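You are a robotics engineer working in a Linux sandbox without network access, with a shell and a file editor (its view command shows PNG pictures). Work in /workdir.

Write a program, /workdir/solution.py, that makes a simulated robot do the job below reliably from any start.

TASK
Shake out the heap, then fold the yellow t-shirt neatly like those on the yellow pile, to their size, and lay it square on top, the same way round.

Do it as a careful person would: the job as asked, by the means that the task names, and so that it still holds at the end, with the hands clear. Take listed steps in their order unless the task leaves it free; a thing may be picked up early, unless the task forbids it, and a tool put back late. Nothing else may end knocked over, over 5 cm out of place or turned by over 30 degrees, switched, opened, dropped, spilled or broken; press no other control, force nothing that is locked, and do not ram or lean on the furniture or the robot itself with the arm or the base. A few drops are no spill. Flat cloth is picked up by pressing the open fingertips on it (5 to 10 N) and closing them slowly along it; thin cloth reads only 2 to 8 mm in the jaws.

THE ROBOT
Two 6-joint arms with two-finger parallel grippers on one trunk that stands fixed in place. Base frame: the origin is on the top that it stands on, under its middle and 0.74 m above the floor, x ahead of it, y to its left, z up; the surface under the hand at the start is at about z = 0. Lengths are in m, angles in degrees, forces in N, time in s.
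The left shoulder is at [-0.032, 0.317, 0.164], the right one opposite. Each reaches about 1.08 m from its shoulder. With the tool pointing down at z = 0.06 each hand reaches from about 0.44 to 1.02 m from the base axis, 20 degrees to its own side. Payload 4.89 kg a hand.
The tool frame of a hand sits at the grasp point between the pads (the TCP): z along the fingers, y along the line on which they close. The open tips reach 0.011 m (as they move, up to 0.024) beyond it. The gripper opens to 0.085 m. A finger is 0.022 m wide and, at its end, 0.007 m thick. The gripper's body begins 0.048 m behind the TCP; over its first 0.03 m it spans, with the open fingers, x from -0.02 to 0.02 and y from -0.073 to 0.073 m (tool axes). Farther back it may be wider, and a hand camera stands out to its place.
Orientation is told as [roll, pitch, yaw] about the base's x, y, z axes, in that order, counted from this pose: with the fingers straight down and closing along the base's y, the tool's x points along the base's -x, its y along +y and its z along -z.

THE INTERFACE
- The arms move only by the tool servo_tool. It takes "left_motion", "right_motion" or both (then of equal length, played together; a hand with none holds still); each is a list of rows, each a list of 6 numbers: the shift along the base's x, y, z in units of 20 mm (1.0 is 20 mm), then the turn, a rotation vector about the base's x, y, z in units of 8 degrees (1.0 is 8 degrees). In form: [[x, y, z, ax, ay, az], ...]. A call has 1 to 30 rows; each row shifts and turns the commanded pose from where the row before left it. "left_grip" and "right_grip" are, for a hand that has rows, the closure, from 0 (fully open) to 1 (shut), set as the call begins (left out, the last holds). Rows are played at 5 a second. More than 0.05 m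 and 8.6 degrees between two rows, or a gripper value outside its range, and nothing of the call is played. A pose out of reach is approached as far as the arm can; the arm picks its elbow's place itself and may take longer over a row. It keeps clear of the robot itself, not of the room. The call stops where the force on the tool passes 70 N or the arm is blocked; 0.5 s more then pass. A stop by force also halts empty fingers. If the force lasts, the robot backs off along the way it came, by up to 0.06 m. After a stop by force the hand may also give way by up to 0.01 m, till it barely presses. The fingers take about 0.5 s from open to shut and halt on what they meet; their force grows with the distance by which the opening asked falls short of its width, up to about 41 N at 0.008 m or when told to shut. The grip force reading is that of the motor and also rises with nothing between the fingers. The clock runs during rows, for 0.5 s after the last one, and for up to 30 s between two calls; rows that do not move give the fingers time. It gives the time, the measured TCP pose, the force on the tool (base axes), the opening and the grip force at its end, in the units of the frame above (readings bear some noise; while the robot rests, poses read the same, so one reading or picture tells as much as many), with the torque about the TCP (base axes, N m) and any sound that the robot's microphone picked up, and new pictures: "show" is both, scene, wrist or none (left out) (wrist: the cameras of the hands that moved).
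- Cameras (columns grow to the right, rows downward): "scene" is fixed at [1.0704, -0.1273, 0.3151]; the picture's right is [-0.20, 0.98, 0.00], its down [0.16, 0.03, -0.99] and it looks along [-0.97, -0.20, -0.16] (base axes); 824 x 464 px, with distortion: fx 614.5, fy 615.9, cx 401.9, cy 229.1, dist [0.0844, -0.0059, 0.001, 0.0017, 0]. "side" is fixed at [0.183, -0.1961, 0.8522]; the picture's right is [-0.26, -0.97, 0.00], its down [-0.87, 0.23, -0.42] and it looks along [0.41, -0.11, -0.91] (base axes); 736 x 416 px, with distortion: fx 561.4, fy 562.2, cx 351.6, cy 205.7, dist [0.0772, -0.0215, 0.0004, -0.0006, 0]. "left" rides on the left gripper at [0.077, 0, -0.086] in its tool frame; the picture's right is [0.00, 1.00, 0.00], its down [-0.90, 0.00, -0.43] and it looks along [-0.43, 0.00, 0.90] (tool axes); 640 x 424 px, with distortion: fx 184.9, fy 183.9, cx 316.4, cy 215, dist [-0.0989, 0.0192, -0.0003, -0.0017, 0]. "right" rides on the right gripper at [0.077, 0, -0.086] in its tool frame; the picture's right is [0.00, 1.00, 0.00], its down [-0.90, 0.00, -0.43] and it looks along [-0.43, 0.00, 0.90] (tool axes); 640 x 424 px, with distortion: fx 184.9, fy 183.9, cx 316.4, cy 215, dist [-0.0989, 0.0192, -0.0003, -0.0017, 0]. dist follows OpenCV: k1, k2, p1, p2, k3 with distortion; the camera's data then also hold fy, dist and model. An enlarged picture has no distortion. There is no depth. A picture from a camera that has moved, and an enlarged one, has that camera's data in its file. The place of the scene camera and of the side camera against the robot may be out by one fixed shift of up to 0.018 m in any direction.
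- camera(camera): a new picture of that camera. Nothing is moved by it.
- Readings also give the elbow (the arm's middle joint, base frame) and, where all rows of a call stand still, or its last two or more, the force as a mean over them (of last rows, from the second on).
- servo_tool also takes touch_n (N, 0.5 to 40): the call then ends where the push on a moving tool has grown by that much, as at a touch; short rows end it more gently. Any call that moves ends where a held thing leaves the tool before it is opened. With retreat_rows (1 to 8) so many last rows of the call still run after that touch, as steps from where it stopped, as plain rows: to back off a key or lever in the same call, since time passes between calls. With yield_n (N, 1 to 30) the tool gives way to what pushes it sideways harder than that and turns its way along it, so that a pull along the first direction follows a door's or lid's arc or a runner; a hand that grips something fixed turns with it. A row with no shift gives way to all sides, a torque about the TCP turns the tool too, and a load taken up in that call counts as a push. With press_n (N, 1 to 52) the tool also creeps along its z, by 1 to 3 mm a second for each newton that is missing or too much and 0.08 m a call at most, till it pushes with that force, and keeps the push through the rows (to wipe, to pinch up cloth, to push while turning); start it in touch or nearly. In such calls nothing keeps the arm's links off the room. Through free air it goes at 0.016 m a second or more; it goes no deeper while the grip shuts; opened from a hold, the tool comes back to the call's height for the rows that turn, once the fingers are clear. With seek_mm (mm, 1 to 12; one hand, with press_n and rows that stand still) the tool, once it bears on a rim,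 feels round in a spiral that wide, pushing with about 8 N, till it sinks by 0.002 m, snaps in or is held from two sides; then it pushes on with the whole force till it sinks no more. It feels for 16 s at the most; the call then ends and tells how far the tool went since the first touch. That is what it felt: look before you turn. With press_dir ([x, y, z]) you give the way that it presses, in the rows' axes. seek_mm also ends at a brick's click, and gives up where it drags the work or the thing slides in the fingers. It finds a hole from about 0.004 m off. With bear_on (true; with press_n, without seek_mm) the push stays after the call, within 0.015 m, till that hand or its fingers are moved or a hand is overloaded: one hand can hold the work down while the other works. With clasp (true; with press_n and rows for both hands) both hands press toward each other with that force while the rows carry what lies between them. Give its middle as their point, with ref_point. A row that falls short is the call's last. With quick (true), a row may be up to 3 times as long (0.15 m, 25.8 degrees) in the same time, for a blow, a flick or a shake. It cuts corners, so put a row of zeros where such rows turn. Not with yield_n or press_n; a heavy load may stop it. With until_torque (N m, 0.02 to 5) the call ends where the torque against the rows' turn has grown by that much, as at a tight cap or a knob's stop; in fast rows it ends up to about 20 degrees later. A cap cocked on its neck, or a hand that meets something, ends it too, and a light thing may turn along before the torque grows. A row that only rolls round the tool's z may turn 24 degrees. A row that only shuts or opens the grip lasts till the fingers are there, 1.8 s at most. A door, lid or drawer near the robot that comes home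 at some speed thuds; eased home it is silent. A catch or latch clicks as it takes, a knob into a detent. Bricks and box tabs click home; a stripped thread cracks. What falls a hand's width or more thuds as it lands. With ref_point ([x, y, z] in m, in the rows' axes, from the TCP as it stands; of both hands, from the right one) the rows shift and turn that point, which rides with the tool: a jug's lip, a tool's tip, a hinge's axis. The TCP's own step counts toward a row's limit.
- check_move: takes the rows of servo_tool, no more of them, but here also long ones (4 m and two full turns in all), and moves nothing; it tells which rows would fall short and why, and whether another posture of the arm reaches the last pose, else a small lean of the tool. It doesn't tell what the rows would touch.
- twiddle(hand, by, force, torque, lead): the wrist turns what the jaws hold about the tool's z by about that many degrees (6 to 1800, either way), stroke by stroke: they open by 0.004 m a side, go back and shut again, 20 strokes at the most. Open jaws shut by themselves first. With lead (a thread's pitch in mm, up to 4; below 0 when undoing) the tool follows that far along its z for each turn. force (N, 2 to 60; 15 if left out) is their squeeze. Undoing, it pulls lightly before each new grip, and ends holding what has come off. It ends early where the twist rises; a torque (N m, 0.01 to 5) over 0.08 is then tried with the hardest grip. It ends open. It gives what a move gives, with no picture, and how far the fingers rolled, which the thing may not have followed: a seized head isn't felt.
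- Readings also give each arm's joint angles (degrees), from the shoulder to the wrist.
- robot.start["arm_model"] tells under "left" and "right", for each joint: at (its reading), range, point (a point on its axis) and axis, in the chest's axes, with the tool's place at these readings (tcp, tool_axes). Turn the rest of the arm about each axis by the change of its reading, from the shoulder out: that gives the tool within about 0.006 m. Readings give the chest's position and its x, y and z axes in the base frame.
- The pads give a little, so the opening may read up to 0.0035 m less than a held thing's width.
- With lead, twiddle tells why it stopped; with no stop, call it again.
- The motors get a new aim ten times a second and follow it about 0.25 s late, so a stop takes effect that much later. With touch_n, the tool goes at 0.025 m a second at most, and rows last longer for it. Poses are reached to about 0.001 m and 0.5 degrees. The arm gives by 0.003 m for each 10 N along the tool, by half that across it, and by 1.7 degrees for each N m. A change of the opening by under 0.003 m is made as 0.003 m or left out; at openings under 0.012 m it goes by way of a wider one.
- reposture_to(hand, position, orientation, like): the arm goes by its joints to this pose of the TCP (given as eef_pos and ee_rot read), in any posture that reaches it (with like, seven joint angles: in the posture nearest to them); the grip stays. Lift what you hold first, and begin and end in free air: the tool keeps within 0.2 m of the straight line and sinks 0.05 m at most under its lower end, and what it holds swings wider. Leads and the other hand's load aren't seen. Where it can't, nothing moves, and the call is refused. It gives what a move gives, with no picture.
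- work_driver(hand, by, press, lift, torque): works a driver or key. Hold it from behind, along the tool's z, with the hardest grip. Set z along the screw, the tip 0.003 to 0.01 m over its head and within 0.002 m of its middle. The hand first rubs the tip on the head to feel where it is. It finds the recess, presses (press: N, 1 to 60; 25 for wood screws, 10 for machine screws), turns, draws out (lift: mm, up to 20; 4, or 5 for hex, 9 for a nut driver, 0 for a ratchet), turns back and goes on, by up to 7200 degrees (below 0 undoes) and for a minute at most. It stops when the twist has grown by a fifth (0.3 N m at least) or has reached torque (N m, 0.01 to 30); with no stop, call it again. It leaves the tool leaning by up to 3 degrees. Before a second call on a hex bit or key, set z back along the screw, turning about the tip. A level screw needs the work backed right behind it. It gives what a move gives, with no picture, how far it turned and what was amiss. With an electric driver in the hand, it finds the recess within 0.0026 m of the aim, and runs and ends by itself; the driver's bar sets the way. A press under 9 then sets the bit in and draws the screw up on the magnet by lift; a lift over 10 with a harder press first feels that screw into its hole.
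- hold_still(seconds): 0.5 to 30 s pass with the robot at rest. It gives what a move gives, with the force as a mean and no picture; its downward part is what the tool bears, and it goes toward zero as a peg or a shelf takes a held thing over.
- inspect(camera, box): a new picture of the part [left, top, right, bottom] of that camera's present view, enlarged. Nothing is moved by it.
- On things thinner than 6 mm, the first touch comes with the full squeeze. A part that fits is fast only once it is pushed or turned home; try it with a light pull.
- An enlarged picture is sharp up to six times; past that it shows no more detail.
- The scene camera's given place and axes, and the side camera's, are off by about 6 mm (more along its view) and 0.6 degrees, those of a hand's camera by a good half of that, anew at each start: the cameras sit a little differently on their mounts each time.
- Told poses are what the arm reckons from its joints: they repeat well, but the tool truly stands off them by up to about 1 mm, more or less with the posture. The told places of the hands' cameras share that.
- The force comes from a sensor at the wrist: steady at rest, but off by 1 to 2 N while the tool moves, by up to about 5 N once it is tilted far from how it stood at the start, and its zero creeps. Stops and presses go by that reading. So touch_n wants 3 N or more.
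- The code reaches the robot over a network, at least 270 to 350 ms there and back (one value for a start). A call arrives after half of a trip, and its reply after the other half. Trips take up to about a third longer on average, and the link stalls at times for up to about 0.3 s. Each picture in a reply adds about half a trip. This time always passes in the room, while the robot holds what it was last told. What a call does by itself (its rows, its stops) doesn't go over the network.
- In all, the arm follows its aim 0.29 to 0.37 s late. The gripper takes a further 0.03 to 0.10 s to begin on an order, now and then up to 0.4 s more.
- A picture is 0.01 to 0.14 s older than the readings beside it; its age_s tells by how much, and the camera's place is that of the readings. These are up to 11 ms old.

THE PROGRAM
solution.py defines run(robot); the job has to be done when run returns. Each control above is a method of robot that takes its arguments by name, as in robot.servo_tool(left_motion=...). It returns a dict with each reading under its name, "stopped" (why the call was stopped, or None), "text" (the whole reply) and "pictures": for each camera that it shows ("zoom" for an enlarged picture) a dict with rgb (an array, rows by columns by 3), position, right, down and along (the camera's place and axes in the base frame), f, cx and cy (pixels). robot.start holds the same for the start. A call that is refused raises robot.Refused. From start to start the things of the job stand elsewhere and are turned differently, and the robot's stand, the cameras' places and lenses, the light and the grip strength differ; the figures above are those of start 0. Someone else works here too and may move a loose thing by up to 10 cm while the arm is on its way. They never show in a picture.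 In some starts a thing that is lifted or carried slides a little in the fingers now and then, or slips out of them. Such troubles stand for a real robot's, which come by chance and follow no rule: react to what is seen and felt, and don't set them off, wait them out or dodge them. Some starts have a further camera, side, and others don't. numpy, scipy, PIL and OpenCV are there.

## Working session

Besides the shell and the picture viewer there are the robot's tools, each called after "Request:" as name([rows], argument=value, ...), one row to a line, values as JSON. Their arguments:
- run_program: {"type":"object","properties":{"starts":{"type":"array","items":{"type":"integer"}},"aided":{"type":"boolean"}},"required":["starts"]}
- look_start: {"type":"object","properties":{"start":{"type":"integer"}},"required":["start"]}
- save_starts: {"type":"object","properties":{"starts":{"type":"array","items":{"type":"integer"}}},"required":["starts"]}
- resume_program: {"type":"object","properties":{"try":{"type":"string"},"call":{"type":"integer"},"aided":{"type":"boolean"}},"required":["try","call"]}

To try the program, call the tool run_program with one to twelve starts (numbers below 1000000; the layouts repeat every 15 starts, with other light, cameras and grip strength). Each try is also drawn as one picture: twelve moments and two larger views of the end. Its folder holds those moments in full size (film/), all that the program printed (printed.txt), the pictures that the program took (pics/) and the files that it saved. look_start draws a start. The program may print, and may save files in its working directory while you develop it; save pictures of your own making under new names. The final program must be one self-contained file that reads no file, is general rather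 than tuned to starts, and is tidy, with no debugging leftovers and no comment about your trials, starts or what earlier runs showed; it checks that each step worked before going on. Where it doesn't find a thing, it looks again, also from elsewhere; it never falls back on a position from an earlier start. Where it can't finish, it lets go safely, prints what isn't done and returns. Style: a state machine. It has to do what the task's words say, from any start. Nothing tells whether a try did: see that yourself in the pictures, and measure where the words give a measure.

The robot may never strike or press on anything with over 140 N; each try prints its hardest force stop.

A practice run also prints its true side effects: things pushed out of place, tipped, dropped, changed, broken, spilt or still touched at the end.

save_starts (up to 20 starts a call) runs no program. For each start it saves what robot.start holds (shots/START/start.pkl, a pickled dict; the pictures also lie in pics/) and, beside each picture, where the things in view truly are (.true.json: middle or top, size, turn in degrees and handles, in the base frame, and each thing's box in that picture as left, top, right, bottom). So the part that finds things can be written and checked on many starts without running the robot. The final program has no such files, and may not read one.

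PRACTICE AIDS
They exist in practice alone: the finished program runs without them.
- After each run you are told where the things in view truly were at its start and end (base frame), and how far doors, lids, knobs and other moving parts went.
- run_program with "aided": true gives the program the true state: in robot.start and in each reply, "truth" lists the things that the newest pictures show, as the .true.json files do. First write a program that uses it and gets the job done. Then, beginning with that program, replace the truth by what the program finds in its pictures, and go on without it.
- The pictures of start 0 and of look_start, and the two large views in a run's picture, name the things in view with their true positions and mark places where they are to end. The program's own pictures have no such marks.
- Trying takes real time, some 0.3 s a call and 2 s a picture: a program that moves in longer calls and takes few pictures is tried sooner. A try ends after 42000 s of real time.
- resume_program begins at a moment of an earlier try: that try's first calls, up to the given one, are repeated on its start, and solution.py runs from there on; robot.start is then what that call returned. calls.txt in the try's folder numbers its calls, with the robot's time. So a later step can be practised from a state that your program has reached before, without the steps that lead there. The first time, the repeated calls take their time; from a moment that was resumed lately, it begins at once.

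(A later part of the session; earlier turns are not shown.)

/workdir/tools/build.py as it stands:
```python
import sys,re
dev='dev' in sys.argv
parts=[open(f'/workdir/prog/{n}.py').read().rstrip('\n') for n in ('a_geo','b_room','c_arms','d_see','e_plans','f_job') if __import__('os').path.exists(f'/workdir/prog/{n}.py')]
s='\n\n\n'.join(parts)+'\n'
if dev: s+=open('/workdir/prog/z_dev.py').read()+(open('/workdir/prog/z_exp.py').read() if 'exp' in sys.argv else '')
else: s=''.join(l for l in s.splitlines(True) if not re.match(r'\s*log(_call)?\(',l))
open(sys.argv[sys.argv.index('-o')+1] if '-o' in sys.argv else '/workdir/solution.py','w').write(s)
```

View /workdir/view/x1.png

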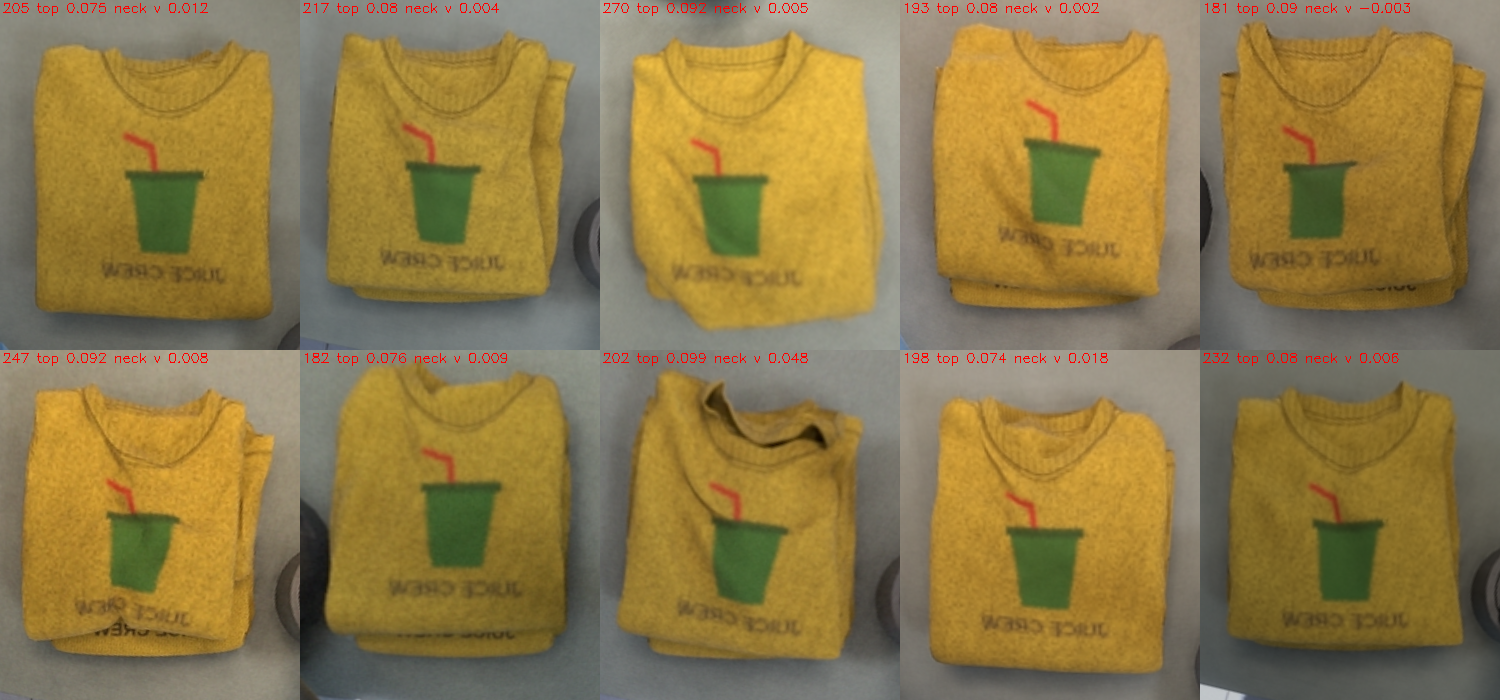

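```bash
cd /workdir; python tools/build.py dev; rm -rf prog_v6; cp -r prog prog_v6; tail -2 solution.py
```

```text
LIMIT = 560
```

Request:
run_program(starts=[300,315,302,317,307,322,301,303,306,308,310,314])

```text
start 300: the program ran to its end; ended at 562 s after 182 calls; force stops 0; side effects: tee is still touched; picture: runs/029_start300/film.png
truly, at the start (base frame, m): yellow t-shirt middle [0.493, -0.418, 0.032], its own corners (two of the hem, then the upper outer ends) [[0.456, -0.348, 0.002], [0.493, -0.41, 0.001], [0.424, -0.504, 0.001], [0.54, -0.336, 0.001]], the middle of its top edge [0.507, -0.504, 0.005], 21% lying open; light switch rocker middle [0.399, -0.944, 0.453], turned to 7.0 degrees (shut -7.0, open 7.0)
truly, at the end (base frame, m): yellow t-shirt middle [0.444, -0.245, 0.013], its own corners (two of the hem, then the upper outer ends) [[0.499, -0.43, 0.002], [0.542, -0.401, 0.002], [0.422, -0.328, 0.027], [0.342, -0.224, 0.001]], the middle of its top edge [0.372, -0.08, 0.004], 37% lying open; folded yellow t-shirt middle [0.181, 0.093, 0.01], turned 129.0 degrees; folded yellow t-shirt middle [0.188, 0.1, 0.031], turned 132.0 degrees
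truly, parts that move: light switch rocker turns from -7 (shut) to 7 (open) degrees: 7 at the start, 7 to 7 on the way, 7 at the end
FLATTEN: the left arm fell short
time cap

start 315: the program ran to its end; ended at 561 s after 170 calls; force stops 0; side effects: tee is still touched; picture: runs/029_start315/film.png
truly, at the start (base frame, m): yellow t-shirt middle [0.493, -0.418, 0.032], its own corners (two of the hem, then the upper outer ends) [[0.456, -0.348, 0.002], [0.493, -0.41, 0.001], [0.424, -0.504, 0.001], [0.54, -0.336, 0.001]], the middle of its top edge [0.507, -0.504, 0.005], 21% lying open; folded yellow t-shirt middle [0.188, 0.1, 0.031], turned 132.0 degrees; folded yellow t-shirt middle [0.181, 0.093, 0.01], turned 129.0 degrees
truly, at the end (base frame, m): yellow t-shirt middle [0.503, -0.508, 0.317], its own corners (two of the hem, then the upper outer ends) [[0.551, -0.489, 0.087], [0.572, -0.46, 0.239], [0.513, -0.474, 0.503], [0.453, -0.498, 0.133]], the middle of its top edge [0.417, -0.492, 0.366], 11% lying open; folded yellow t-shirt middle [0.188, 0.1, 0.031], turned 132.0 degrees; folded yellow t-shirt middle [0.181, 0.093, 0.01], turned 129.0 degrees
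FLATTEN: the cloth is not in the fingers
time cap

start 302: the program ran to its end; ended at 256 s after 86 calls; force stops 0; side effects: none; picture: runs/029_start302/film.png
truly, at the start (base frame, m): yellow t-shirt middle [0.26, 0.381, 0.032], its own corners (two of the hem, then the upper outer ends) [[0.277, 0.303, 0.001], [0.258, 0.373, 0.001], [0.351, 0.444, 0.001], [0.192, 0.315, 0.001]], the middle of its top edge [0.271, 0.467, 0.005], 21% lying open
truly, at the end (base frame, m): yellow t-shirt middle [0.099, -0.228, 0.056], its own corners (two of the hem, then the upper outer ends) [[0.2, -0.183, 0.053], [0.189, -0.278, 0.058], [0.084, -0.272, 0.061], [0.109, -0.188, 0.059]], the middle of its top edge [0.205, -0.241, 0.043], 27% lying open
The shirt is folded and lies on the pile.

start 317: the program ran to its end; ended at 250 s after 87 calls; force stops 0; side effects: none; picture: runs/029_start317/film.png
truly, at the start (base frame, m): yellow t-shirt middle [0.26, 0.381, 0.032], its own corners (two of the hem, then the upper outer ends) [[0.277, 0.303, 0.001], [0.258, 0.373, 0.001], [0.351, 0.444, 0.001], [0.192, 0.315, 0.001]], the middle of its top edge [0.271, 0.467, 0.005], 21% lying open; light switch rocker middle [0.736, 0.65, 0.453], turned to 7.0 degrees (shut -7.0, open 7.0)
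truly, at the end (base frame, m): yellow t-shirt middle [0.115, -0.225, 0.055], its own corners (two of the hem, then the upper outer ends) [[0.206, -0.195, 0.05], [0.19, -0.278, 0.05], [0.116, -0.273, 0.059], [0.132, -0.171, 0.051]], the middle of its top edge [0.218, -0.226, 0.043], 27% lying open
truly, parts that move: light switch rocker turns from -7 (shut) to 7 (open) degrees: 7 at the start, 7 to 7 on the way, 7 at the end
The shirt is folded and lies on the pile.

start 307: the program ran to its end; ended at 249 s after 85 calls; force stops 0; side effects: none; picture: runs/029_start307/film.png
truly, at the start (base frame, m): yellow t-shirt middle [0.292, 0.421, 0.032], its own corners (two of the hem, then the upper outer ends) [[0.296, 0.342, 0.001], [0.288, 0.414, 0.001], [0.39, 0.471, 0.001], [0.215, 0.366, 0.001]], the middle of its top edge [0.314, 0.505, 0.005], 21% lying open; light switch rocker middle [0.636, 0.7, 0.453], turned to 7.0 degrees (shut -7.0, open 7.0)
truly, at the end (base frame, m): yellow t-shirt middle [0.02, -0.18, 0.055], its own corners (two of the hem, then the upper outer ends) [[0.115, -0.157, 0.051], [0.099, -0.242, 0.052], [0.041, -0.187, 0.051], [0.035, -0.125, 0.051]], the middle of its top edge [0.117, -0.198, 0.043], 27% lying open; folded yellow t-shirt middle [0.024, -0.176, 0.031], turned -103.0 degrees; folded yellow t-shirt middle [0.034, -0.177, 0.01], turned -105.0 degrees
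truly, parts that move: light switch rocker turns from -7 (shut) to 7 (open) degrees: 7 at the start, 7 to 7 on the way, 7 at the end
The shirt is folded and lies on the pile.

start 322: the program ran to its end; ended at 264 s after 85 calls; force stops 0; side effects: none; picture: runs/029_start322/film.png
truly, at the start (base frame, m): yellow t-shirt middle [0.292, 0.421, 0.032], its own corners (two of the hem, then the upper outer ends) [[0.296, 0.342, 0.001], [0.288, 0.414, 0.001], [0.39, 0.471, 0.001], [0.215, 0.366, 0.001]], the middle of its top edge [0.314, 0.505, 0.005], 21% lying open; light switch rocker middle [0.636, 0.7, 0.453], turned to 7.0 degrees (shut -7.0, open 7.0)
truly, at the end (base frame, m): yellow t-shirt middle [0.015, -0.18, 0.054], its own corners (two of the hem, then the upper outer ends) [[0.111, -0.157, 0.05], [0.099, -0.225, 0.053], [0.062, -0.215, 0.049], [0.063, -0.135, 0.052]], the middle of its top edge [0.12, -0.206, 0.043], 28% lying open; folded yellow t-shirt middle [0.024, -0.176, 0.031], turned -103.0 degrees; folded yellow t-shirt middle [0.034, -0.177, 0.01], turned -105.0 degrees
truly, parts that move: light switch rocker turns from -7 (shut) to 7 (open) degrees: 7 at the start, 7 to 7 on the way, 7 at the end
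The shirt is folded and lies on the pile.

start 301: the program ran to its end; ended at 239 s after 85 calls; force stops 0; side effects: none; picture: runs/029_start301/film.png
truly, at the start (base frame, m): yellow t-shirt middle [0.282, 0.352, 0.032], its own corners (two of the hem, then the upper outer ends) [[0.301, 0.275, 0.001], [0.28, 0.345, 0.001], [0.37, 0.419, 0.001], [0.217, 0.284, 0.001]], the middle of its top edge [0.289, 0.439, 0.005], 21% lying open
truly, at the end (base frame, m): yellow t-shirt middle [0.146, -0.224, 0.056], its own corners (two of the hem, then the upper outer ends) [[0.246, -0.213, 0.053], [0.209, -0.29, 0.054], [0.124, -0.269, 0.056], [0.161, -0.189, 0.052]], the middle of its top edge [0.242, -0.262, 0.047], 26% lying open; folded yellow t-shirt middle [0.154, -0.226, 0.031], turned -109.0 degrees; folded yellow t-shirt middle [0.164, -0.223, 0.01], turned -112.0 degrees
The shirt is folded and lies on the pile.

start 303: the program ran to its end; ended at 562 s after 193 calls; force stops 0; side effects: tee is still touched; picture: runs/029_start303/film.png
truly, at the start (base frame, m): yellow t-shirt middle [0.276, 0.382, 0.032], its own corners (two of the hem, then the upper outer ends) [[0.272, 0.303, 0.001], [0.272, 0.376, 0.001], [0.38, 0.42, 0.001], [0.193, 0.336, 0.001]], the middle of its top edge [0.308, 0.463, 0.005], 21% lying open
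truly, at the end (base frame, m): yellow t-shirt middle [0.114, -0.178, 0.058], its own corners (two of the hem, then the upper outer ends) [[0.19, -0.125, 0.053], [0.18, -0.215, 0.06], [0.127, -0.182, 0.059], [0.147, -0.169, 0.047]], the middle of its top edge [0.204, -0.167, 0.043], 27% lying open; folded yellow t-shirt middle [0.134, -0.177, 0.031], turned -88.0 degrees; folded yellow t-shirt middle [0.145, -0.172, 0.01], turned -90.0 degrees
time cap

start 306: the program ran to its end; ended at 246 s after 93 calls; force stops 0; side effects: none; picture: runs/029_start306/film.png
truly, at the start (base frame, m): yellow t-shirt middle [0.268, 0.384, 0.032], its own corners (two of the hem, then the upper outer ends) [[0.246, 0.308, 0.001], [0.263, 0.379, 0.001], [0.378, 0.398, 0.001], [0.177, 0.357, 0.001]], the middle of its top edge [0.318, 0.456, 0.005], 20% lying open
truly, at the end (base frame, m): yellow t-shirt middle [0.127, -0.192, 0.055], its own corners (two of the hem, then the upper outer ends) [[0.205, -0.145, 0.053], [0.227, -0.216, 0.055], [0.138, -0.167, 0.057], [0.159, -0.217, 0.05]], the middle of its top edge [0.23, -0.161, 0.043], 28% lying open; folded yellow t-shirt middle [0.145, -0.188, 0.031], turned -76.0 degrees; folded yellow t-shirt middle [0.155, -0.176, 0.01], turned -79.0 degrees
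The shirt is folded and lies on the pile.

start 308: the program ran to its end; ended at 222 s after 83 calls; force stops 0; side effects: none; picture: runs/029_start308/film.png
truly, at the start (base frame, m): yellow t-shirt middle [0.275, 0.373, 0.032], its own corners (two of the hem, then the upper outer ends) [[0.29, 0.295, 0.001], [0.273, 0.366, 0.001], [0.367, 0.435, 0.001], [0.206, 0.308, 0.001]], the middle of its top edge [0.287, 0.459, 0.005], 21% lying open; folded yellow t-shirt middle [0.138, -0.187, 0.031], turned -87.0 degrees
truly, at the end (base frame, m): yellow t-shirt middle [0.117, -0.177, 0.054], its own corners (two of the hem, then the upper outer ends) [[0.204, -0.136, 0.055], [0.202, -0.218, 0.053], [0.151, -0.153, 0.058], [0.128, -0.176, 0.05]], the middle of its top edge [0.223, -0.174, 0.043], 28% lying open; folded yellow t-shirt middle [0.138, -0.187, 0.031], turned -88.0 degrees; folded yellow t-shirt middle [0.149, -0.182, 0.01], turned -90.0 degrees
The shirt is folded and lies on the pile.

start 310: the program ran to its end; ended at 264 s after 95 calls; force stops 0; side effects: none; picture: runs/029_start310/film.png
truly, at the start (base frame, m): yellow t-shirt middle [0.375, 0.391, 0.032], its own corners (two of the hem, then the upper outer ends) [[0.36, 0.313, 0.001], [0.37, 0.385, 0.001], [0.483, 0.415, 0.001], [0.287, 0.357, 0.001]], the middle of its top edge [0.418, 0.467, 0.005], 21% lying open; folded yellow t-shirt middle [0.152, -0.183, 0.031], turned -97.0 degrees; folded yellow t-shirt middle [0.162, -0.187, 0.01], turned -100.0 degrees
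truly, at the end (base frame, m): yellow t-shirt middle [0.136, -0.181, 0.054], its own corners (two of the hem, then the upper outer ends) [[0.218, -0.155, 0.044], [0.211, -0.236, 0.057], [0.148, -0.163, 0.055], [0.162, -0.219, 0.049]], the middle of its top edge [0.248, -0.195, 0.043], 28% lying open; folded yellow t-shirt middle [0.152, -0.183, 0.031], turned -97.0 degrees; folded yellow t-shirt middle [0.162, -0.187, 0.01], turned -100.0 degrees
The shirt is folded and lies on the pile.

start 314: the program ran to its end; ended at 305 s after 104 calls; force stops 0; side effects: none; picture: runs/029_start314/film.png
truly, at the start (base frame, m): yellow t-shirt middle [0.323, 0.371, 0.032], its own corners (two of the hem, then the upper outer ends) [[0.317, 0.292, 0.001], [0.319, 0.365, 0.001], [0.428, 0.407, 0.001], [0.239, 0.327, 0.001]], the middle of its top edge [0.357, 0.451, 0.005], 21% lying open
truly, at the end (base frame, m): yellow t-shirt middle [0.121, -0.176, 0.055], its own corners (two of the hem, then the upper outer ends) [[0.204, -0.142, 0.057], [0.201, -0.217, 0.054], [0.157, -0.24, 0.051], [0.16, -0.183, 0.046]], the middle of its top edge [0.223, -0.189, 0.043], 27% lying open; folded yellow t-shirt middle [0.137, -0.176, 0.031], turned -91.0 degrees; folded yellow t-shirt middle [0.147, -0.173, 0.01], turned -93.0 degrees
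The shirt is folded and lies on the pile.
```

```bash
cd /workdir; for s in 300 315 303 314; do echo "#### $s"; grep -E '^(==|!!|hold|see|line|chosen|pile|edges|   (check|creased|sticks|packet|sides|marks))' runs/029_start$s/log.txt | cut -c1-200; done
```

```text
#### 300
== SURVEY 0.0
edges [(46, 0.392, False), (136, 0.704, True), (-135, 0.412, True), (-44, 0.8, False)]
pile [0.1905, 0.0975] 41.1859 0.184 0.223 0.035
chosen [0.6505, -0.1723] -158.8141
== SHAKE 35.4
== SPREAD 91.0
line [0.3653, -0.0578] [0.4773, -0.4718] 0.4289
== FLATTEN 119.0
see 0.0065 0.003 -0.0602 0.191 0.0 0.0 20.2401 -21.7839
hold hem False [0.314, -0.0589] -69.287 0.0105
!! TROUBLE Trouble('the left arm fell short')
== FLATTEN 149.5
see 0.0068 0.0066 -0.0945 0.0254 0.0 0.0 169.0696 -2.005
hold hem False [0.6505, -0.1723] -158.8141 0.0048
== FLATTEN 179.9
see 0.0085 0.0056 -0.1444 0.1803 0.0 0.0 63.2459 34.6693
== SHAKE 184.9
pile again (array([0.1892, 0.0981]), 42.3, 0.183, 0.224)
== SPREAD 219.1
line [0.3593, -0.0338] [0.6353, -0.4138] 0.4697
== FLATTEN 247.2
see 0.0028 0.0117 -0.0423 0.4192 0.203 0.0 142.9222 113.0106
hold hem False [0.6505, -0.1723] -158.8141 0.0436
== FLATTEN 276.2
see 0.0022 0.0016 0.0276 0.4285 0.306 0.0 -159.0728 -157.8613
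== FOLD_SIDES 280.5
   sides 0.4297 [(0.126, 0.154), (0.189, 0.191), (0.18, 0.178), (0.151, 0.157), (0.151, 0.157), (0.155, 0.151)]
   marks 1 [[0.1103, 0.178, 0.0963], [0.4097, 0.142, 0.1113]]
== FOLD_SIDES 295.9
   sides 0.4307 [(0.086, 0.142), (0.088, 0.185), (0.089, 0.171), (0.095, 0.146), (0.099, 0.144), (0.104, 0.133)]
   marks -1 [[0.1112, 0.171, 0.1046], [0.4107, 0.114, 0.0936]]
== FOLD_SIDES 312.4
   sides 0.4313 [(0.086, 0.092), (0.086, 0.095), (0.085, 0.096), (0.089, 0.1), (0.09, 0.1), (0.093, 0.096)]
== FOLD_HALF 315.8
== STACK 335.2
   packet 0.2257 [0.16, 0.188, 0.187, 0.189, 0.184] 0.8832
== SHAKE 339.5
pile again (array([0.19  , 0.0981]), 42.4, 0.184, 0.224)
== SPREAD 369.0
line [0.3713, -0.0478] [0.5433, -0.4598] 0.4465
== FLATTEN 394.3
see 0.0043 0.0061 0.0329 0.4167 0.201 0.8067 -96.3541 -69.8492
hold hem True [0.6505, -0.1723] -158.8141 0.1027
== FLATTEN 426.9
see 0.0012 0.0033 0.0192 0.385 0.0 0.0 -156.2115 -152.3836
hold shoulders False [0.6505, -0.1723] -158.8141 0.0068
== FLATTEN 458.5
see 0.002 0.0014 0.0077 0.4293 0.31 0.0 -161.5696 -159.656
== FOLD_SIDES 461.6
   sides 0.428 [(0.131, 0.146), (0.152, 0.187), (0.173, 0.209), (0.154, 0.157), (0.154, 0.157), (0.157, 0.157)]
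   marks 1 [[0.1679, 0.165, 0.0968], [0.408, 0.141, 0.1118]]
== FOLD_SIDES 481.2
   sides 0.4303 [(0.083, 0.143), (0.083, 0.186), (0.09, 0.203), (0.089, 0.152), (0.094, 0.15), (0.097, 0.149)]
   marks -1 [[0.1289, 0.186, 0.1068], [0.4103, 0.134, 0.0975]]
== FOLD_SIDES 497.9
   sides 0.432 [(0.083, 0.095), (0.084, 0.094), (0.092, 0.094), (0.088, 0.099), (0.09, 0.099), (0.087, 0.096)]
== FOLD_HALF 501.3
== STACK 520.3
   packet 0.2327 [0.168, 0.179, 0.185, 0.194, 0.189] 0.8953
== SHAKE 524.7
pile again (array([0.1887, 0.0985]), 43.2, 0.183, 0.225)
== SPREAD 553.9
line [0.3693, -0.0478] [0.5373, -0.4378] 0.4246
#### 315
== SURVEY 0.0
edges [(46, 0.392, False), (136, 0.708, True), (-135, 0.412, True), (-44, 0.796, False)]
pile [0.1898, 0.0997] 41.8202 0.1824 0.223 0.0342
chosen [0.6604, -0.206] -168.1798
== SHAKE 40.8
== SPREAD 98.9
line [0.3991, -0.037] [0.4431, -0.477] 0.4422
== FLATTEN 126.6
see 0.0077 0.0016 0.0397 0.2939 0.112 0.0 13.8391 -30.5109
== SHAKE 132.3
pile again (array([0.1894, 0.0995]), 41.5, 0.182, 0.223)
== SPREAD 161.2
line [0.3891, -0.037] [0.4411, -0.511] 0.4768
== FLATTEN 191.0
see 0.008 0.002 -0.0441 0.3108 0.11 0.0 6.7014 43.782
hold shoulders False [0.5303, -0.4802] 117.8011 0.0068
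== FLATTEN 229.5
see 0.0021 0.0034 -0.0117 0.4376 0.308 1.0817 116.9539 117.7613
hold shoulders True [0.6604, -0.206] -168.1798 0.029
== FLATTEN 265.6
see 0.0025 0.0093 -0.0664 0.0235 0.0 0.0 -169.7663 21.0753
hold hem False [0.6604, -0.206] -168.1798 0.0418
== FLATTEN 301.9
see 0.0015 0.0021 -0.0002 0.4404 0.318 0.0 -167.4847 -168.4594
== FOLD_SIDES 305.9
   sides 0.439 [(0.148, 0.127), (0.206, 0.204), (0.197, 0.201), (0.16, 0.157), (0.16, 0.159), (0.161, 0.157)]
   marks 1 [[0.11, 0.191, 0.1021], [0.419, 0.145, 0.1111]]
== FOLD_SIDES 326.5
   sides 0.44 [(0.094, 0.122), (0.097, 0.202), (0.099, 0.2), (0.103, 0.149), (0.107, 0.15), (0.111, 0.145)]
   marks -1 [[0.126, 0.198, 0.1012], [0.42, 0.129, 0.0802]]
== FOLD_SIDES 344.1
   sides 0.4383 [(0.099, 0.106), (0.099, 0.1), (0.099, 0.096), (0.098, 0.096), (0.097, 0.095), (0.096, 0.091)]
== FOLD_HALF 348.8
== STACK 367.9
   packet 0.233 [0.193, 0.193, 0.192, 0.195, 0.174] 0.8964
== SHAKE 372.4
pile again (array([0.1892, 0.0993]), 42.0, 0.182, 0.224)
== SPREAD 402.7
line [0.3931, -0.043] [0.4851, -0.485] 0.4515
== FLATTEN 435.5
see 0.0104 0.0104 0.1159 0.0888 0.0 0.0 -177.8066 -43.4554
== SHAKE 442.1
pile again (array([0.1896, 0.0994]), 42.0, 0.183, 0.223)
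== SPREAD 473.9
line [0.3751, -0.043] [0.5151, -0.485] 0.4636
== FLATTEN 501.8
see 0.0063 0.0088 0.0012 0.012 0.0 0.5667 12.0186 -176.0949
hold hem False [0.3456, -0.0396] -78.0806 0.0102
!! TROUBLE Trouble('the cloth is not in the fingers')
== FLATTEN 534.0
see 0.0111 0.0105 0.1259 0.1632 0.0 0.3283 -164.2819 -65.4042
== SHAKE 538.9
pile again (array([0.1895, 0.0994]), 41.5, 0.182, 0.223)
#### 303
== SURVEY 0.0
edges [(0, 0.744, True), (90, 0.536, False), (-180, 0.04, False), (-89, 0.952, True)]
pile [0.1321, -0.1758] -177.2073 0.1786 0.215 0.0334
chosen [0.2253, 0.1195] 2.7927
== SHAKE 42.2
== SPREAD 78.1
line [0.465, -0.0818] [0.491, 0.3842] 0.4667
== FLATTEN 105.4
see 0.0108 0.0025 -0.0681 0.1946 0.0 0.875 -176.5243 143.4901
hold shoulders True [0.2253, 0.1195] 2.7927 0.0036
== FLATTEN 135.2
see 0.003 0.0092 -0.0735 0.3774 0.157 0.0 4.2283 11.216
hold hem False [0.2253, 0.1195] 2.7927 0.0002
== FLATTEN 160.0
see 0.0018 0.0023 -0.0075 0.4302 0.304 0.0 4.0616 3.5082
== FOLD_SIDES 163.0
   sides 0.4273 [(0.155, 0.144), (0.179, 0.22), (0.199, 0.196), (0.153, 0.151), (0.153, 0.151), (0.152, 0.151)]
   marks 1 [[0.1513, 0.185, 0.0943], [0.4073, 0.14, 0.1093]]
== FOLD_SIDES 177.8
   sides 0.4277 [(0.084, 0.138), (0.084, 0.213), (0.084, 0.195), (0.088, 0.145), (0.092, 0.144), (0.099, 0.141)]
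   marks -1 [[0.1285, 0.199, 0.1103], [0.4077, 0.127, 0.0926]]
== FOLD_SIDES 196.8
   sides 0.428 [(0.088, 0.098), (0.089, 0.098), (0.09, 0.095), (0.089, 0.097), (0.089, 0.092), (0.094, 0.084)]
== FOLD_HALF 201.3
== STACK 218.1
   packet 0.2417 [0.185, 0.197, 0.197, 0.196, 0.193] 0.8941
pile again (array([ 0.1318, -0.1756]), -177.6, 0.179, 0.213)
== CHECK 260.7
   creased 0.0 0.0
   check [-0.0125, 0.0047, 0.0109, 0.0049] 0.0018 0.1429 0.1424 0.888 0.9933
== SHAKE 264.2
== SPREAD 298.8
line [0.427, 0.0742] [0.459, 0.3422] 0.2699
== SHAKE 301.7
pile again (array([ 0.1309, -0.1755]), -177.6, 0.178, 0.214)
== SPREAD 329.4
line [0.459, -0.0878] [0.501, 0.3342] 0.4241
== FLATTEN 358.4
see 0.009 0.0076 0.0595 0.1792 0.0 0.0 -179.3161 -109.8116
== SHAKE 361.2
pile again (array([ 0.1314, -0.1759]), -177.2, 0.178, 0.215)
== SPREAD 387.1
line [0.465, -0.0818] [0.361, 0.3922] 0.4853
== FLATTEN 413.9
see 0.0102 0.002 -0.0291 0.3052 0.134 0.9617 179.3386 -140.7594
hold shoulders True [0.2253, 0.1195] 2.7927 0.0038
== FLATTEN 443.9
see 0.003 0.0089 -0.0411 0.0189 0.0 0.0 3.6341 -167.1387
hold hem False [0.2253, 0.1195] 2.7927 0.0002
== FLATTEN 467.4
see 0.0013 0.0016 0.0075 0.4255 0.307 0.0 3.2478 3.4255
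== FOLD_SIDES 470.7
   sides 0.4237 [(0.144, 0.156), (0.233, 0.232), (0.211, 0.209), (0.153, 0.156), (0.154, 0.155), (0.154, 0.153)]
   marks 1 [[0.1172, 0.211, 0.1002], [0.4037, 0.144, 0.1092]]
== FOLD_SIDES 484.1
   sides 0.4263 [(0.094, 0.144), (0.094, 0.218), (0.096, 0.209), (0.099, 0.146), (0.103, 0.143), (0.104, 0.139)]
   marks -1 [[0.1231, 0.21, 0.1003], [0.4063, 0.124, 0.0873]]
== FOLD_SIDES 503.2
   sides 0.4253 [(0.095, 0.092), (0.097, 0.092), (0.097, 0.09), (0.096, 0.093), (0.096, 0.092), (0.093, 0.088)]
== FOLD_HALF 507.7
== STACK 523.3
   packet 0.244 [0.187, 0.191, 0.189, 0.186, 0.19] 0.9349
pile again (array([ 0.1312, -0.1762]), -177.1, 0.178, 0.214)
#### 314
== SURVEY 0.0
edges [(0, 0.744, True), (90, 0.536, False), (180, 0.04, False), (-90, 0.944, True)]
pile [0.1333, -0.1752] 180.0 0.178 0.216 0.0313
chosen [0.235, 0.12] -0.0
== SHAKE 46.0
== SPREAD 79.2
line [0.449, -0.104] [0.419, 0.368] 0.473
== FLATTEN 108.2
see 0.0105 0.0027 0.0228 0.3046 0.119 0.685 -175.1857 137.1464
hold shoulders False [0.3715, -0.1501] 68.5732 0.0059
== FLATTEN 136.9
see 0.0012 0.0028 0.0187 0.4246 0.305 0.955 68.9356 68.7553
hold shoulders True [0.235, 0.12] -0.0 0.0065
== FLATTEN 170.6
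see 0.0044 0.0091 0.0016 0.3559 0.0 0.0 1.1534 -10.8334
hold hem False [0.235, 0.12] -0.0 0.0001
== FLATTEN 199.7
see 0.0014 0.002 -0.0066 0.4349 0.311 0.0 0.7399 0.7387
== FOLD_SIDES 202.7
   sides 0.4337 [(0.158, 0.15), (0.182, 0.237), (0.193, 0.221), (0.158, 0.162), (0.154, 0.16), (0.154, 0.157)]
   marks 1 [[0.1097, 0.17, 0.094], [0.4137, 0.143, 0.109]]
== FOLD_SIDES 215.1
   sides 0.4323 [(0.085, 0.136), (0.088, 0.214), (0.092, 0.216), (0.098, 0.149), (0.106, 0.145), (0.11, 0.139)]
   marks -1 [[0.1267, 0.217, 0.106], [0.4123, 0.124, 0.082]]
== FOLD_SIDES 234.2
   sides 0.4307 [(0.087, 0.1), (0.087, 0.1), (0.087, 0.099), (0.09, 0.101), (0.093, 0.097), (0.091, 0.09)]
== FOLD_HALF 238.6
== STACK 253.7
   packet 0.2447 [0.187, 0.185, 0.185, 0.183, 0.187] 0.9413
pile again (array([ 0.1333, -0.1752]), 180.0, 0.18, 0.216)
== CHECK 295.7
   creased 0.0 0.0
   check [-0.002, 0.004, 0.006, 0.006] -0.0051 0.1328 0.1435 0.9437 1.075
   sticks out [-0.0916, 0.0721] [0.002, -0.0022]
   sticks out [0.0886, 0.2882] [0.0056, -0.0014]
```

```bash
cd /workdir; python tools/m12.py view/x2.png 029_start302 029_start317 029_start307 029_start322 029_start301 029_start303 029_start306 029_start308 029_start310 029_start314; grep -E '^   (check|creased|sticks)' runs/029_*/log.txt | cut -c10-160
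```

```text
start301/log.txt:   creased 0.0 0.0
start301/log.txt:   check [-0.0036, 0.0034, 0.0006, -0.0044] -0.01 0.1415 0.1438 0.9357 1.0967
start301/log.txt:   sticks out [-0.0723, -0.049] [0.004, 0.0083]
start301/log.txt:   sticks out [0.0691, 0.2793] [-0.003, -0.0031]
start302/log.txt:   creased 0.0 0.0
start302/log.txt:   check [0.0025, 0.0072, 0.0084, 0.0065] 0.0032 0.1531 0.1454 0.931 1.1833
start302/log.txt:   sticks out [-0.0864, -0.0575] [-0.0011, 0.0063]
start302/log.txt:   sticks out [0.0855, 0.2805] [0.0066, 0.0001]
start303/log.txt:   creased 0.0 0.0
start303/log.txt:   check [-0.0125, 0.0047, 0.0109, 0.0049] 0.0018 0.1429 0.1424 0.888 0.9933
start306/log.txt:   creased 0.0 0.0
start306/log.txt:   check [-0.009, 0.0114, 0.0051, 0.0085] 0.0028 0.1461 0.1444 0.9254 1.0967
start306/log.txt:   sticks out [-0.0793, 0.0703] [0.0074, -0.0011]
start306/log.txt:   sticks out [0.1018, 0.286] [0.0085, 0.0013]
start307/log.txt:   creased 0.0 0.0
start307/log.txt:   check [-0.0103, -0.0091, 0.0006, -0.0034] -0.0046 0.1283 0.1449 0.9048 1.0817
start307/log.txt:   sticks out [0.0086, 0.0295] [0.0035, 0.007]
start307/log.txt:   sticks out [-0.0145, 0.2035] [0.0065, -0.0031]
start308/log.txt:   creased 0.0 0.0
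start308/log.txt:   check [0.005, 0.0103, 0.0071, 0.0118] 0.0128 0.1438 0.145 0.9517 1.1467
start308/log.txt:   sticks out [-0.0858, 0.0664] [0.0008, 0.002]
start308/log.txt:   sticks out [0.0961, 0.2837] [0.0102, 0.0055]
start310/log.txt:   creased 0.0 0.0
start310/log.txt:   check [-0.0069, -0.005, 0.006, 0.0097] -0.003 0.129 0.144 0.9271 1.0133
start310/log.txt:   sticks out [-0.0953, 0.066] [0.0064, 0.0018]
start310/log.txt:   sticks out [0.0851, 0.2824] [0.0077, 0.0017]
start314/log.txt:   creased 0.0 0.0
start314/log.txt:   check [-0.002, 0.004, 0.006, 0.006] -0.0051 0.1328 0.1435 0.9437 1.075
start314/log.txt:   sticks out [-0.0916, 0.0721] [0.002, -0.0022]
start314/log.txt:   sticks out [0.0886, 0.2882] [0.0056, -0.0014]
start317/log.txt:   creased 0.0 0.0
start317/log.txt:   check [-0.0009, -0.0054, 0.0113, -0.0048] 0.0075 0.1317 0.1455 0.9169 1.15
start317/log.txt:   sticks out [-0.0832, -0.0514] [0.0023, 0.0064]
start317/log.txt:   sticks out [0.0869, 0.2853] [0.0085, -0.0032]
start322/log.txt:   creased 0.0 0.0
start322/log.txt:   check [-0.0124, -0.0039, 0.0075, 0.0012] -0.0092 0.1347 0.1428 0.921 1.0317
start322/log.txt:   sticks out [0.0081, 0.0338] [0.0028, 0.0041]
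start322/log.txt:   sticks out [-0.0156, 0.2044] [0.0069, 0.0027]
```

View /workdir/view/x2.png

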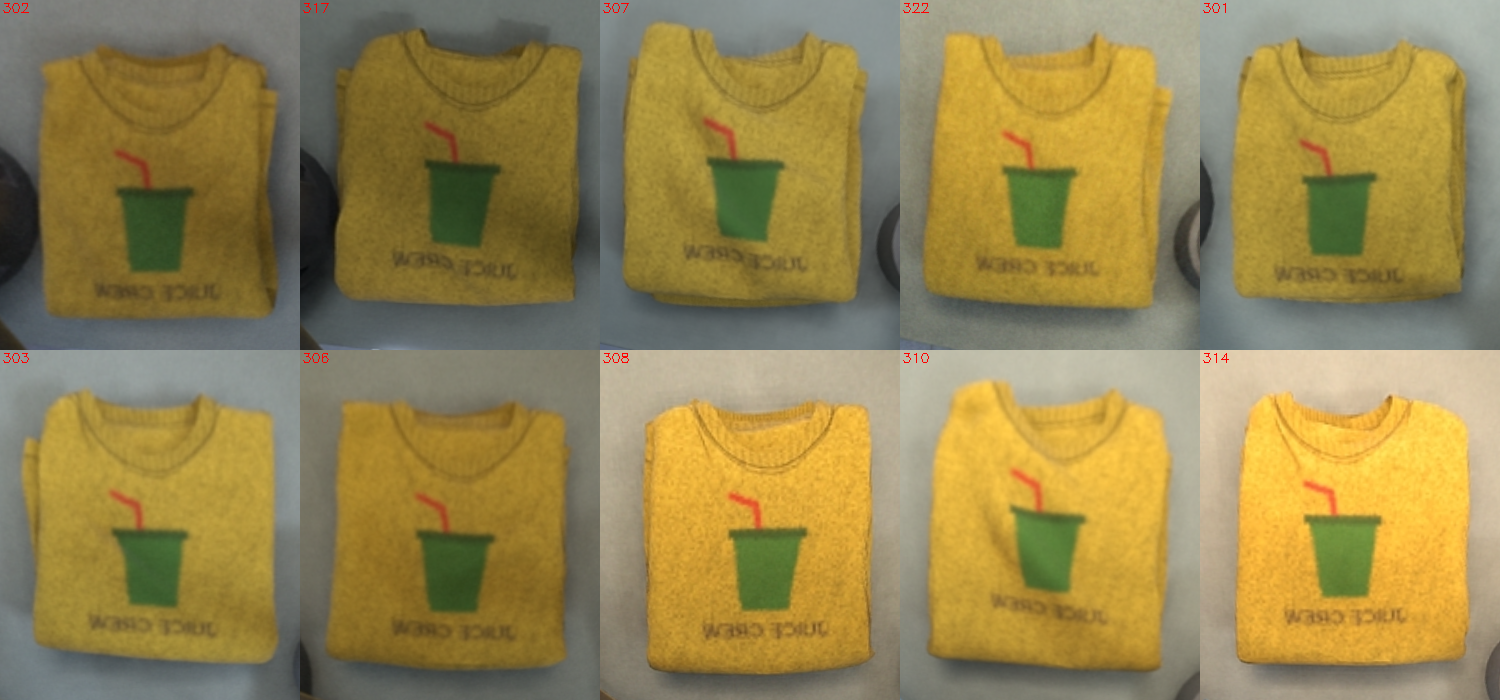

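```bash
cd /workdir; python tools/build.py; python -c "import solution; print('final build imports')"; grep -c 'log(' solution.py; rm -rf __pycache__; ls -l --time-style=full-iso runs/029_*/log.txt runs/029_*/film.png | awk '{print $7,$9}' | cut -c1-8,19-; cat /tmp/u5.py; cat tools/m10.py
```

```text
final build imports
2
00:00:00 runs/029_start300/film.png
07:11:03 runs/029_start300/log.txt
00:00:00 runs/029_start301/film.png
04:20:23 runs/029_start301/log.txt
00:00:00 runs/029_start302/film.png
04:23:04 runs/029_start302/log.txt
00:00:00 runs/029_start303/film.png
07:27:41 runs/029_start303/log.txt
00:00:00 runs/029_start306/film.png
04:22:41 runs/029_start306/log.txt
00:00:00 runs/029_start307/film.png
04:14:17 runs/029_start307/log.txt
00:00:00 runs/029_start308/film.png
04:18:03 runs/029_start308/log.txt
00:00:00 runs/029_start310/film.png
04:47:42 runs/029_start310/log.txt
00:00:00 runs/029_start314/film.png
05:12:57 runs/029_start314/log.txt
00:00:00 runs/029_start315/film.png
06:58:58 runs/029_start315/log.txt
00:00:00 runs/029_start317/film.png
04:21:50 runs/029_start317/log.txt
00:00:00 runs/029_start322/film.png
04:19:36 runs/029_start322/log.txt
import sys; A=sys.argv[1:]; sys.argv=['x']
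exec(open('tools/m12.py').read().split("\nif __name__")[0])
ims=[]
for d in A[1:]:
    L=open(f'runs/{d}/log.txt').read()
    ins=[mm.start() for mm in re.finditer(r'^#\d+ inspect',L,re.M)]; fs=sorted(glob.glob(f'runs/{d}/pics/*_zoom.png'))
    k=L.find('   packet')
    if k<0: continue
    p=loadpic(fs[sum(i<k for i in ins)-1])
    m=re.search(r'^chosen (\[.*?\]) (.*)',L,re.M); site=S.Frame(eval(m[1]),S.way(float(m[2])))
    c=S.View(p,site(0,0.12),0.012).cloth_near(site(0,0.12)); f=c.collar_near(site) or site; f=c.midline(f,0.05,0.2)
    res=0.0007; u,v=np.meshgrid(np.arange(0.125,-0.125,-res),np.arange(-0.02,0.27,res)); xy=f(u,v)
    im=cv2.remap(p['rgb'],S.project(p,np.dstack([xy,0*u+0.012])),None,cv2.INTER_LINEAR)
    for x in np.arange(0,0.26,0.02):
        r=int((x+0.02)/res); cv2.line(im,(0,r),(25,r),(0,0,255)); cv2.line(im,(im.shape[1]-25,r),(im.shape[1],r),(0,0,255)); cv2.putText(im,'%d'%round(x*100),(0,r),0,.35,(255,0,0))
    cv2.putText(im,d[9:],(150,12),0,.45,(255,0,0)); ims.append(im)
while len(ims)%4: ims.append(0*ims[0])
Image.fromarray(np.vstack([np.hstack(ims[i:i+4]) for i in range(0,len(ims),4)])).save(A[0])
import sys,glob,re;sys.path.insert(0,'tools')
from geo import *
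# usage: m10.py out run... : packet on table, pile before, pile after (by call numbers in the log)
out=sys.argv[1]; rows=[]; res=0.0012
for d in sys.argv[2:]:
    L=open(f'runs/{d}/log.txt').read()
    m=re.search(r'^pile \[([-\d.]+), ([-\d.]+)\]',L,re.M); c=np.array([float(m[1]),float(m[2])])
    ins=[(mm.start()) for mm in re.finditer(r'^#\d+ inspect',L,re.M)]
    fs=sorted(glob.glob(f'runs/{d}/pics/*_zoom.png'))
    ims=[]
    for key,z in (('   packet',0.012),('   check',0.06)):
        k=L.find(key)
        if k<0: ims.append(np.zeros((266,250,3),np.uint8)); continue
        p=loadpic(fs[sum(i<k for i in ins)-1]); cc=c
        if z<0.05:
            t=re.findall(r"'yellow t-shirt','centre': \[([-\d.]+),([-\d.]+)",L[:k]); cc=np.array(t[-1],float) if t else np.array(p['position'][:2])+(0.08,0)
        im=ortho(p,cc[0]-0.16,cc[0]+0.17,cc[1]-0.15,cc[1]+0.16,res,z)[:266,:250].copy()
        cv2.putText(im,d[4:].replace('start',''),(2,12),0,.45,(255,0,0)); ims.append(im)
    rows.append(np.hstack(ims))
while len(rows)%3: rows.append(0*rows[0])
Image.fromarray(np.vstack([np.hstack(rows[i:i+3]) for i in range(0,len(rows),3)])).save(out)
```

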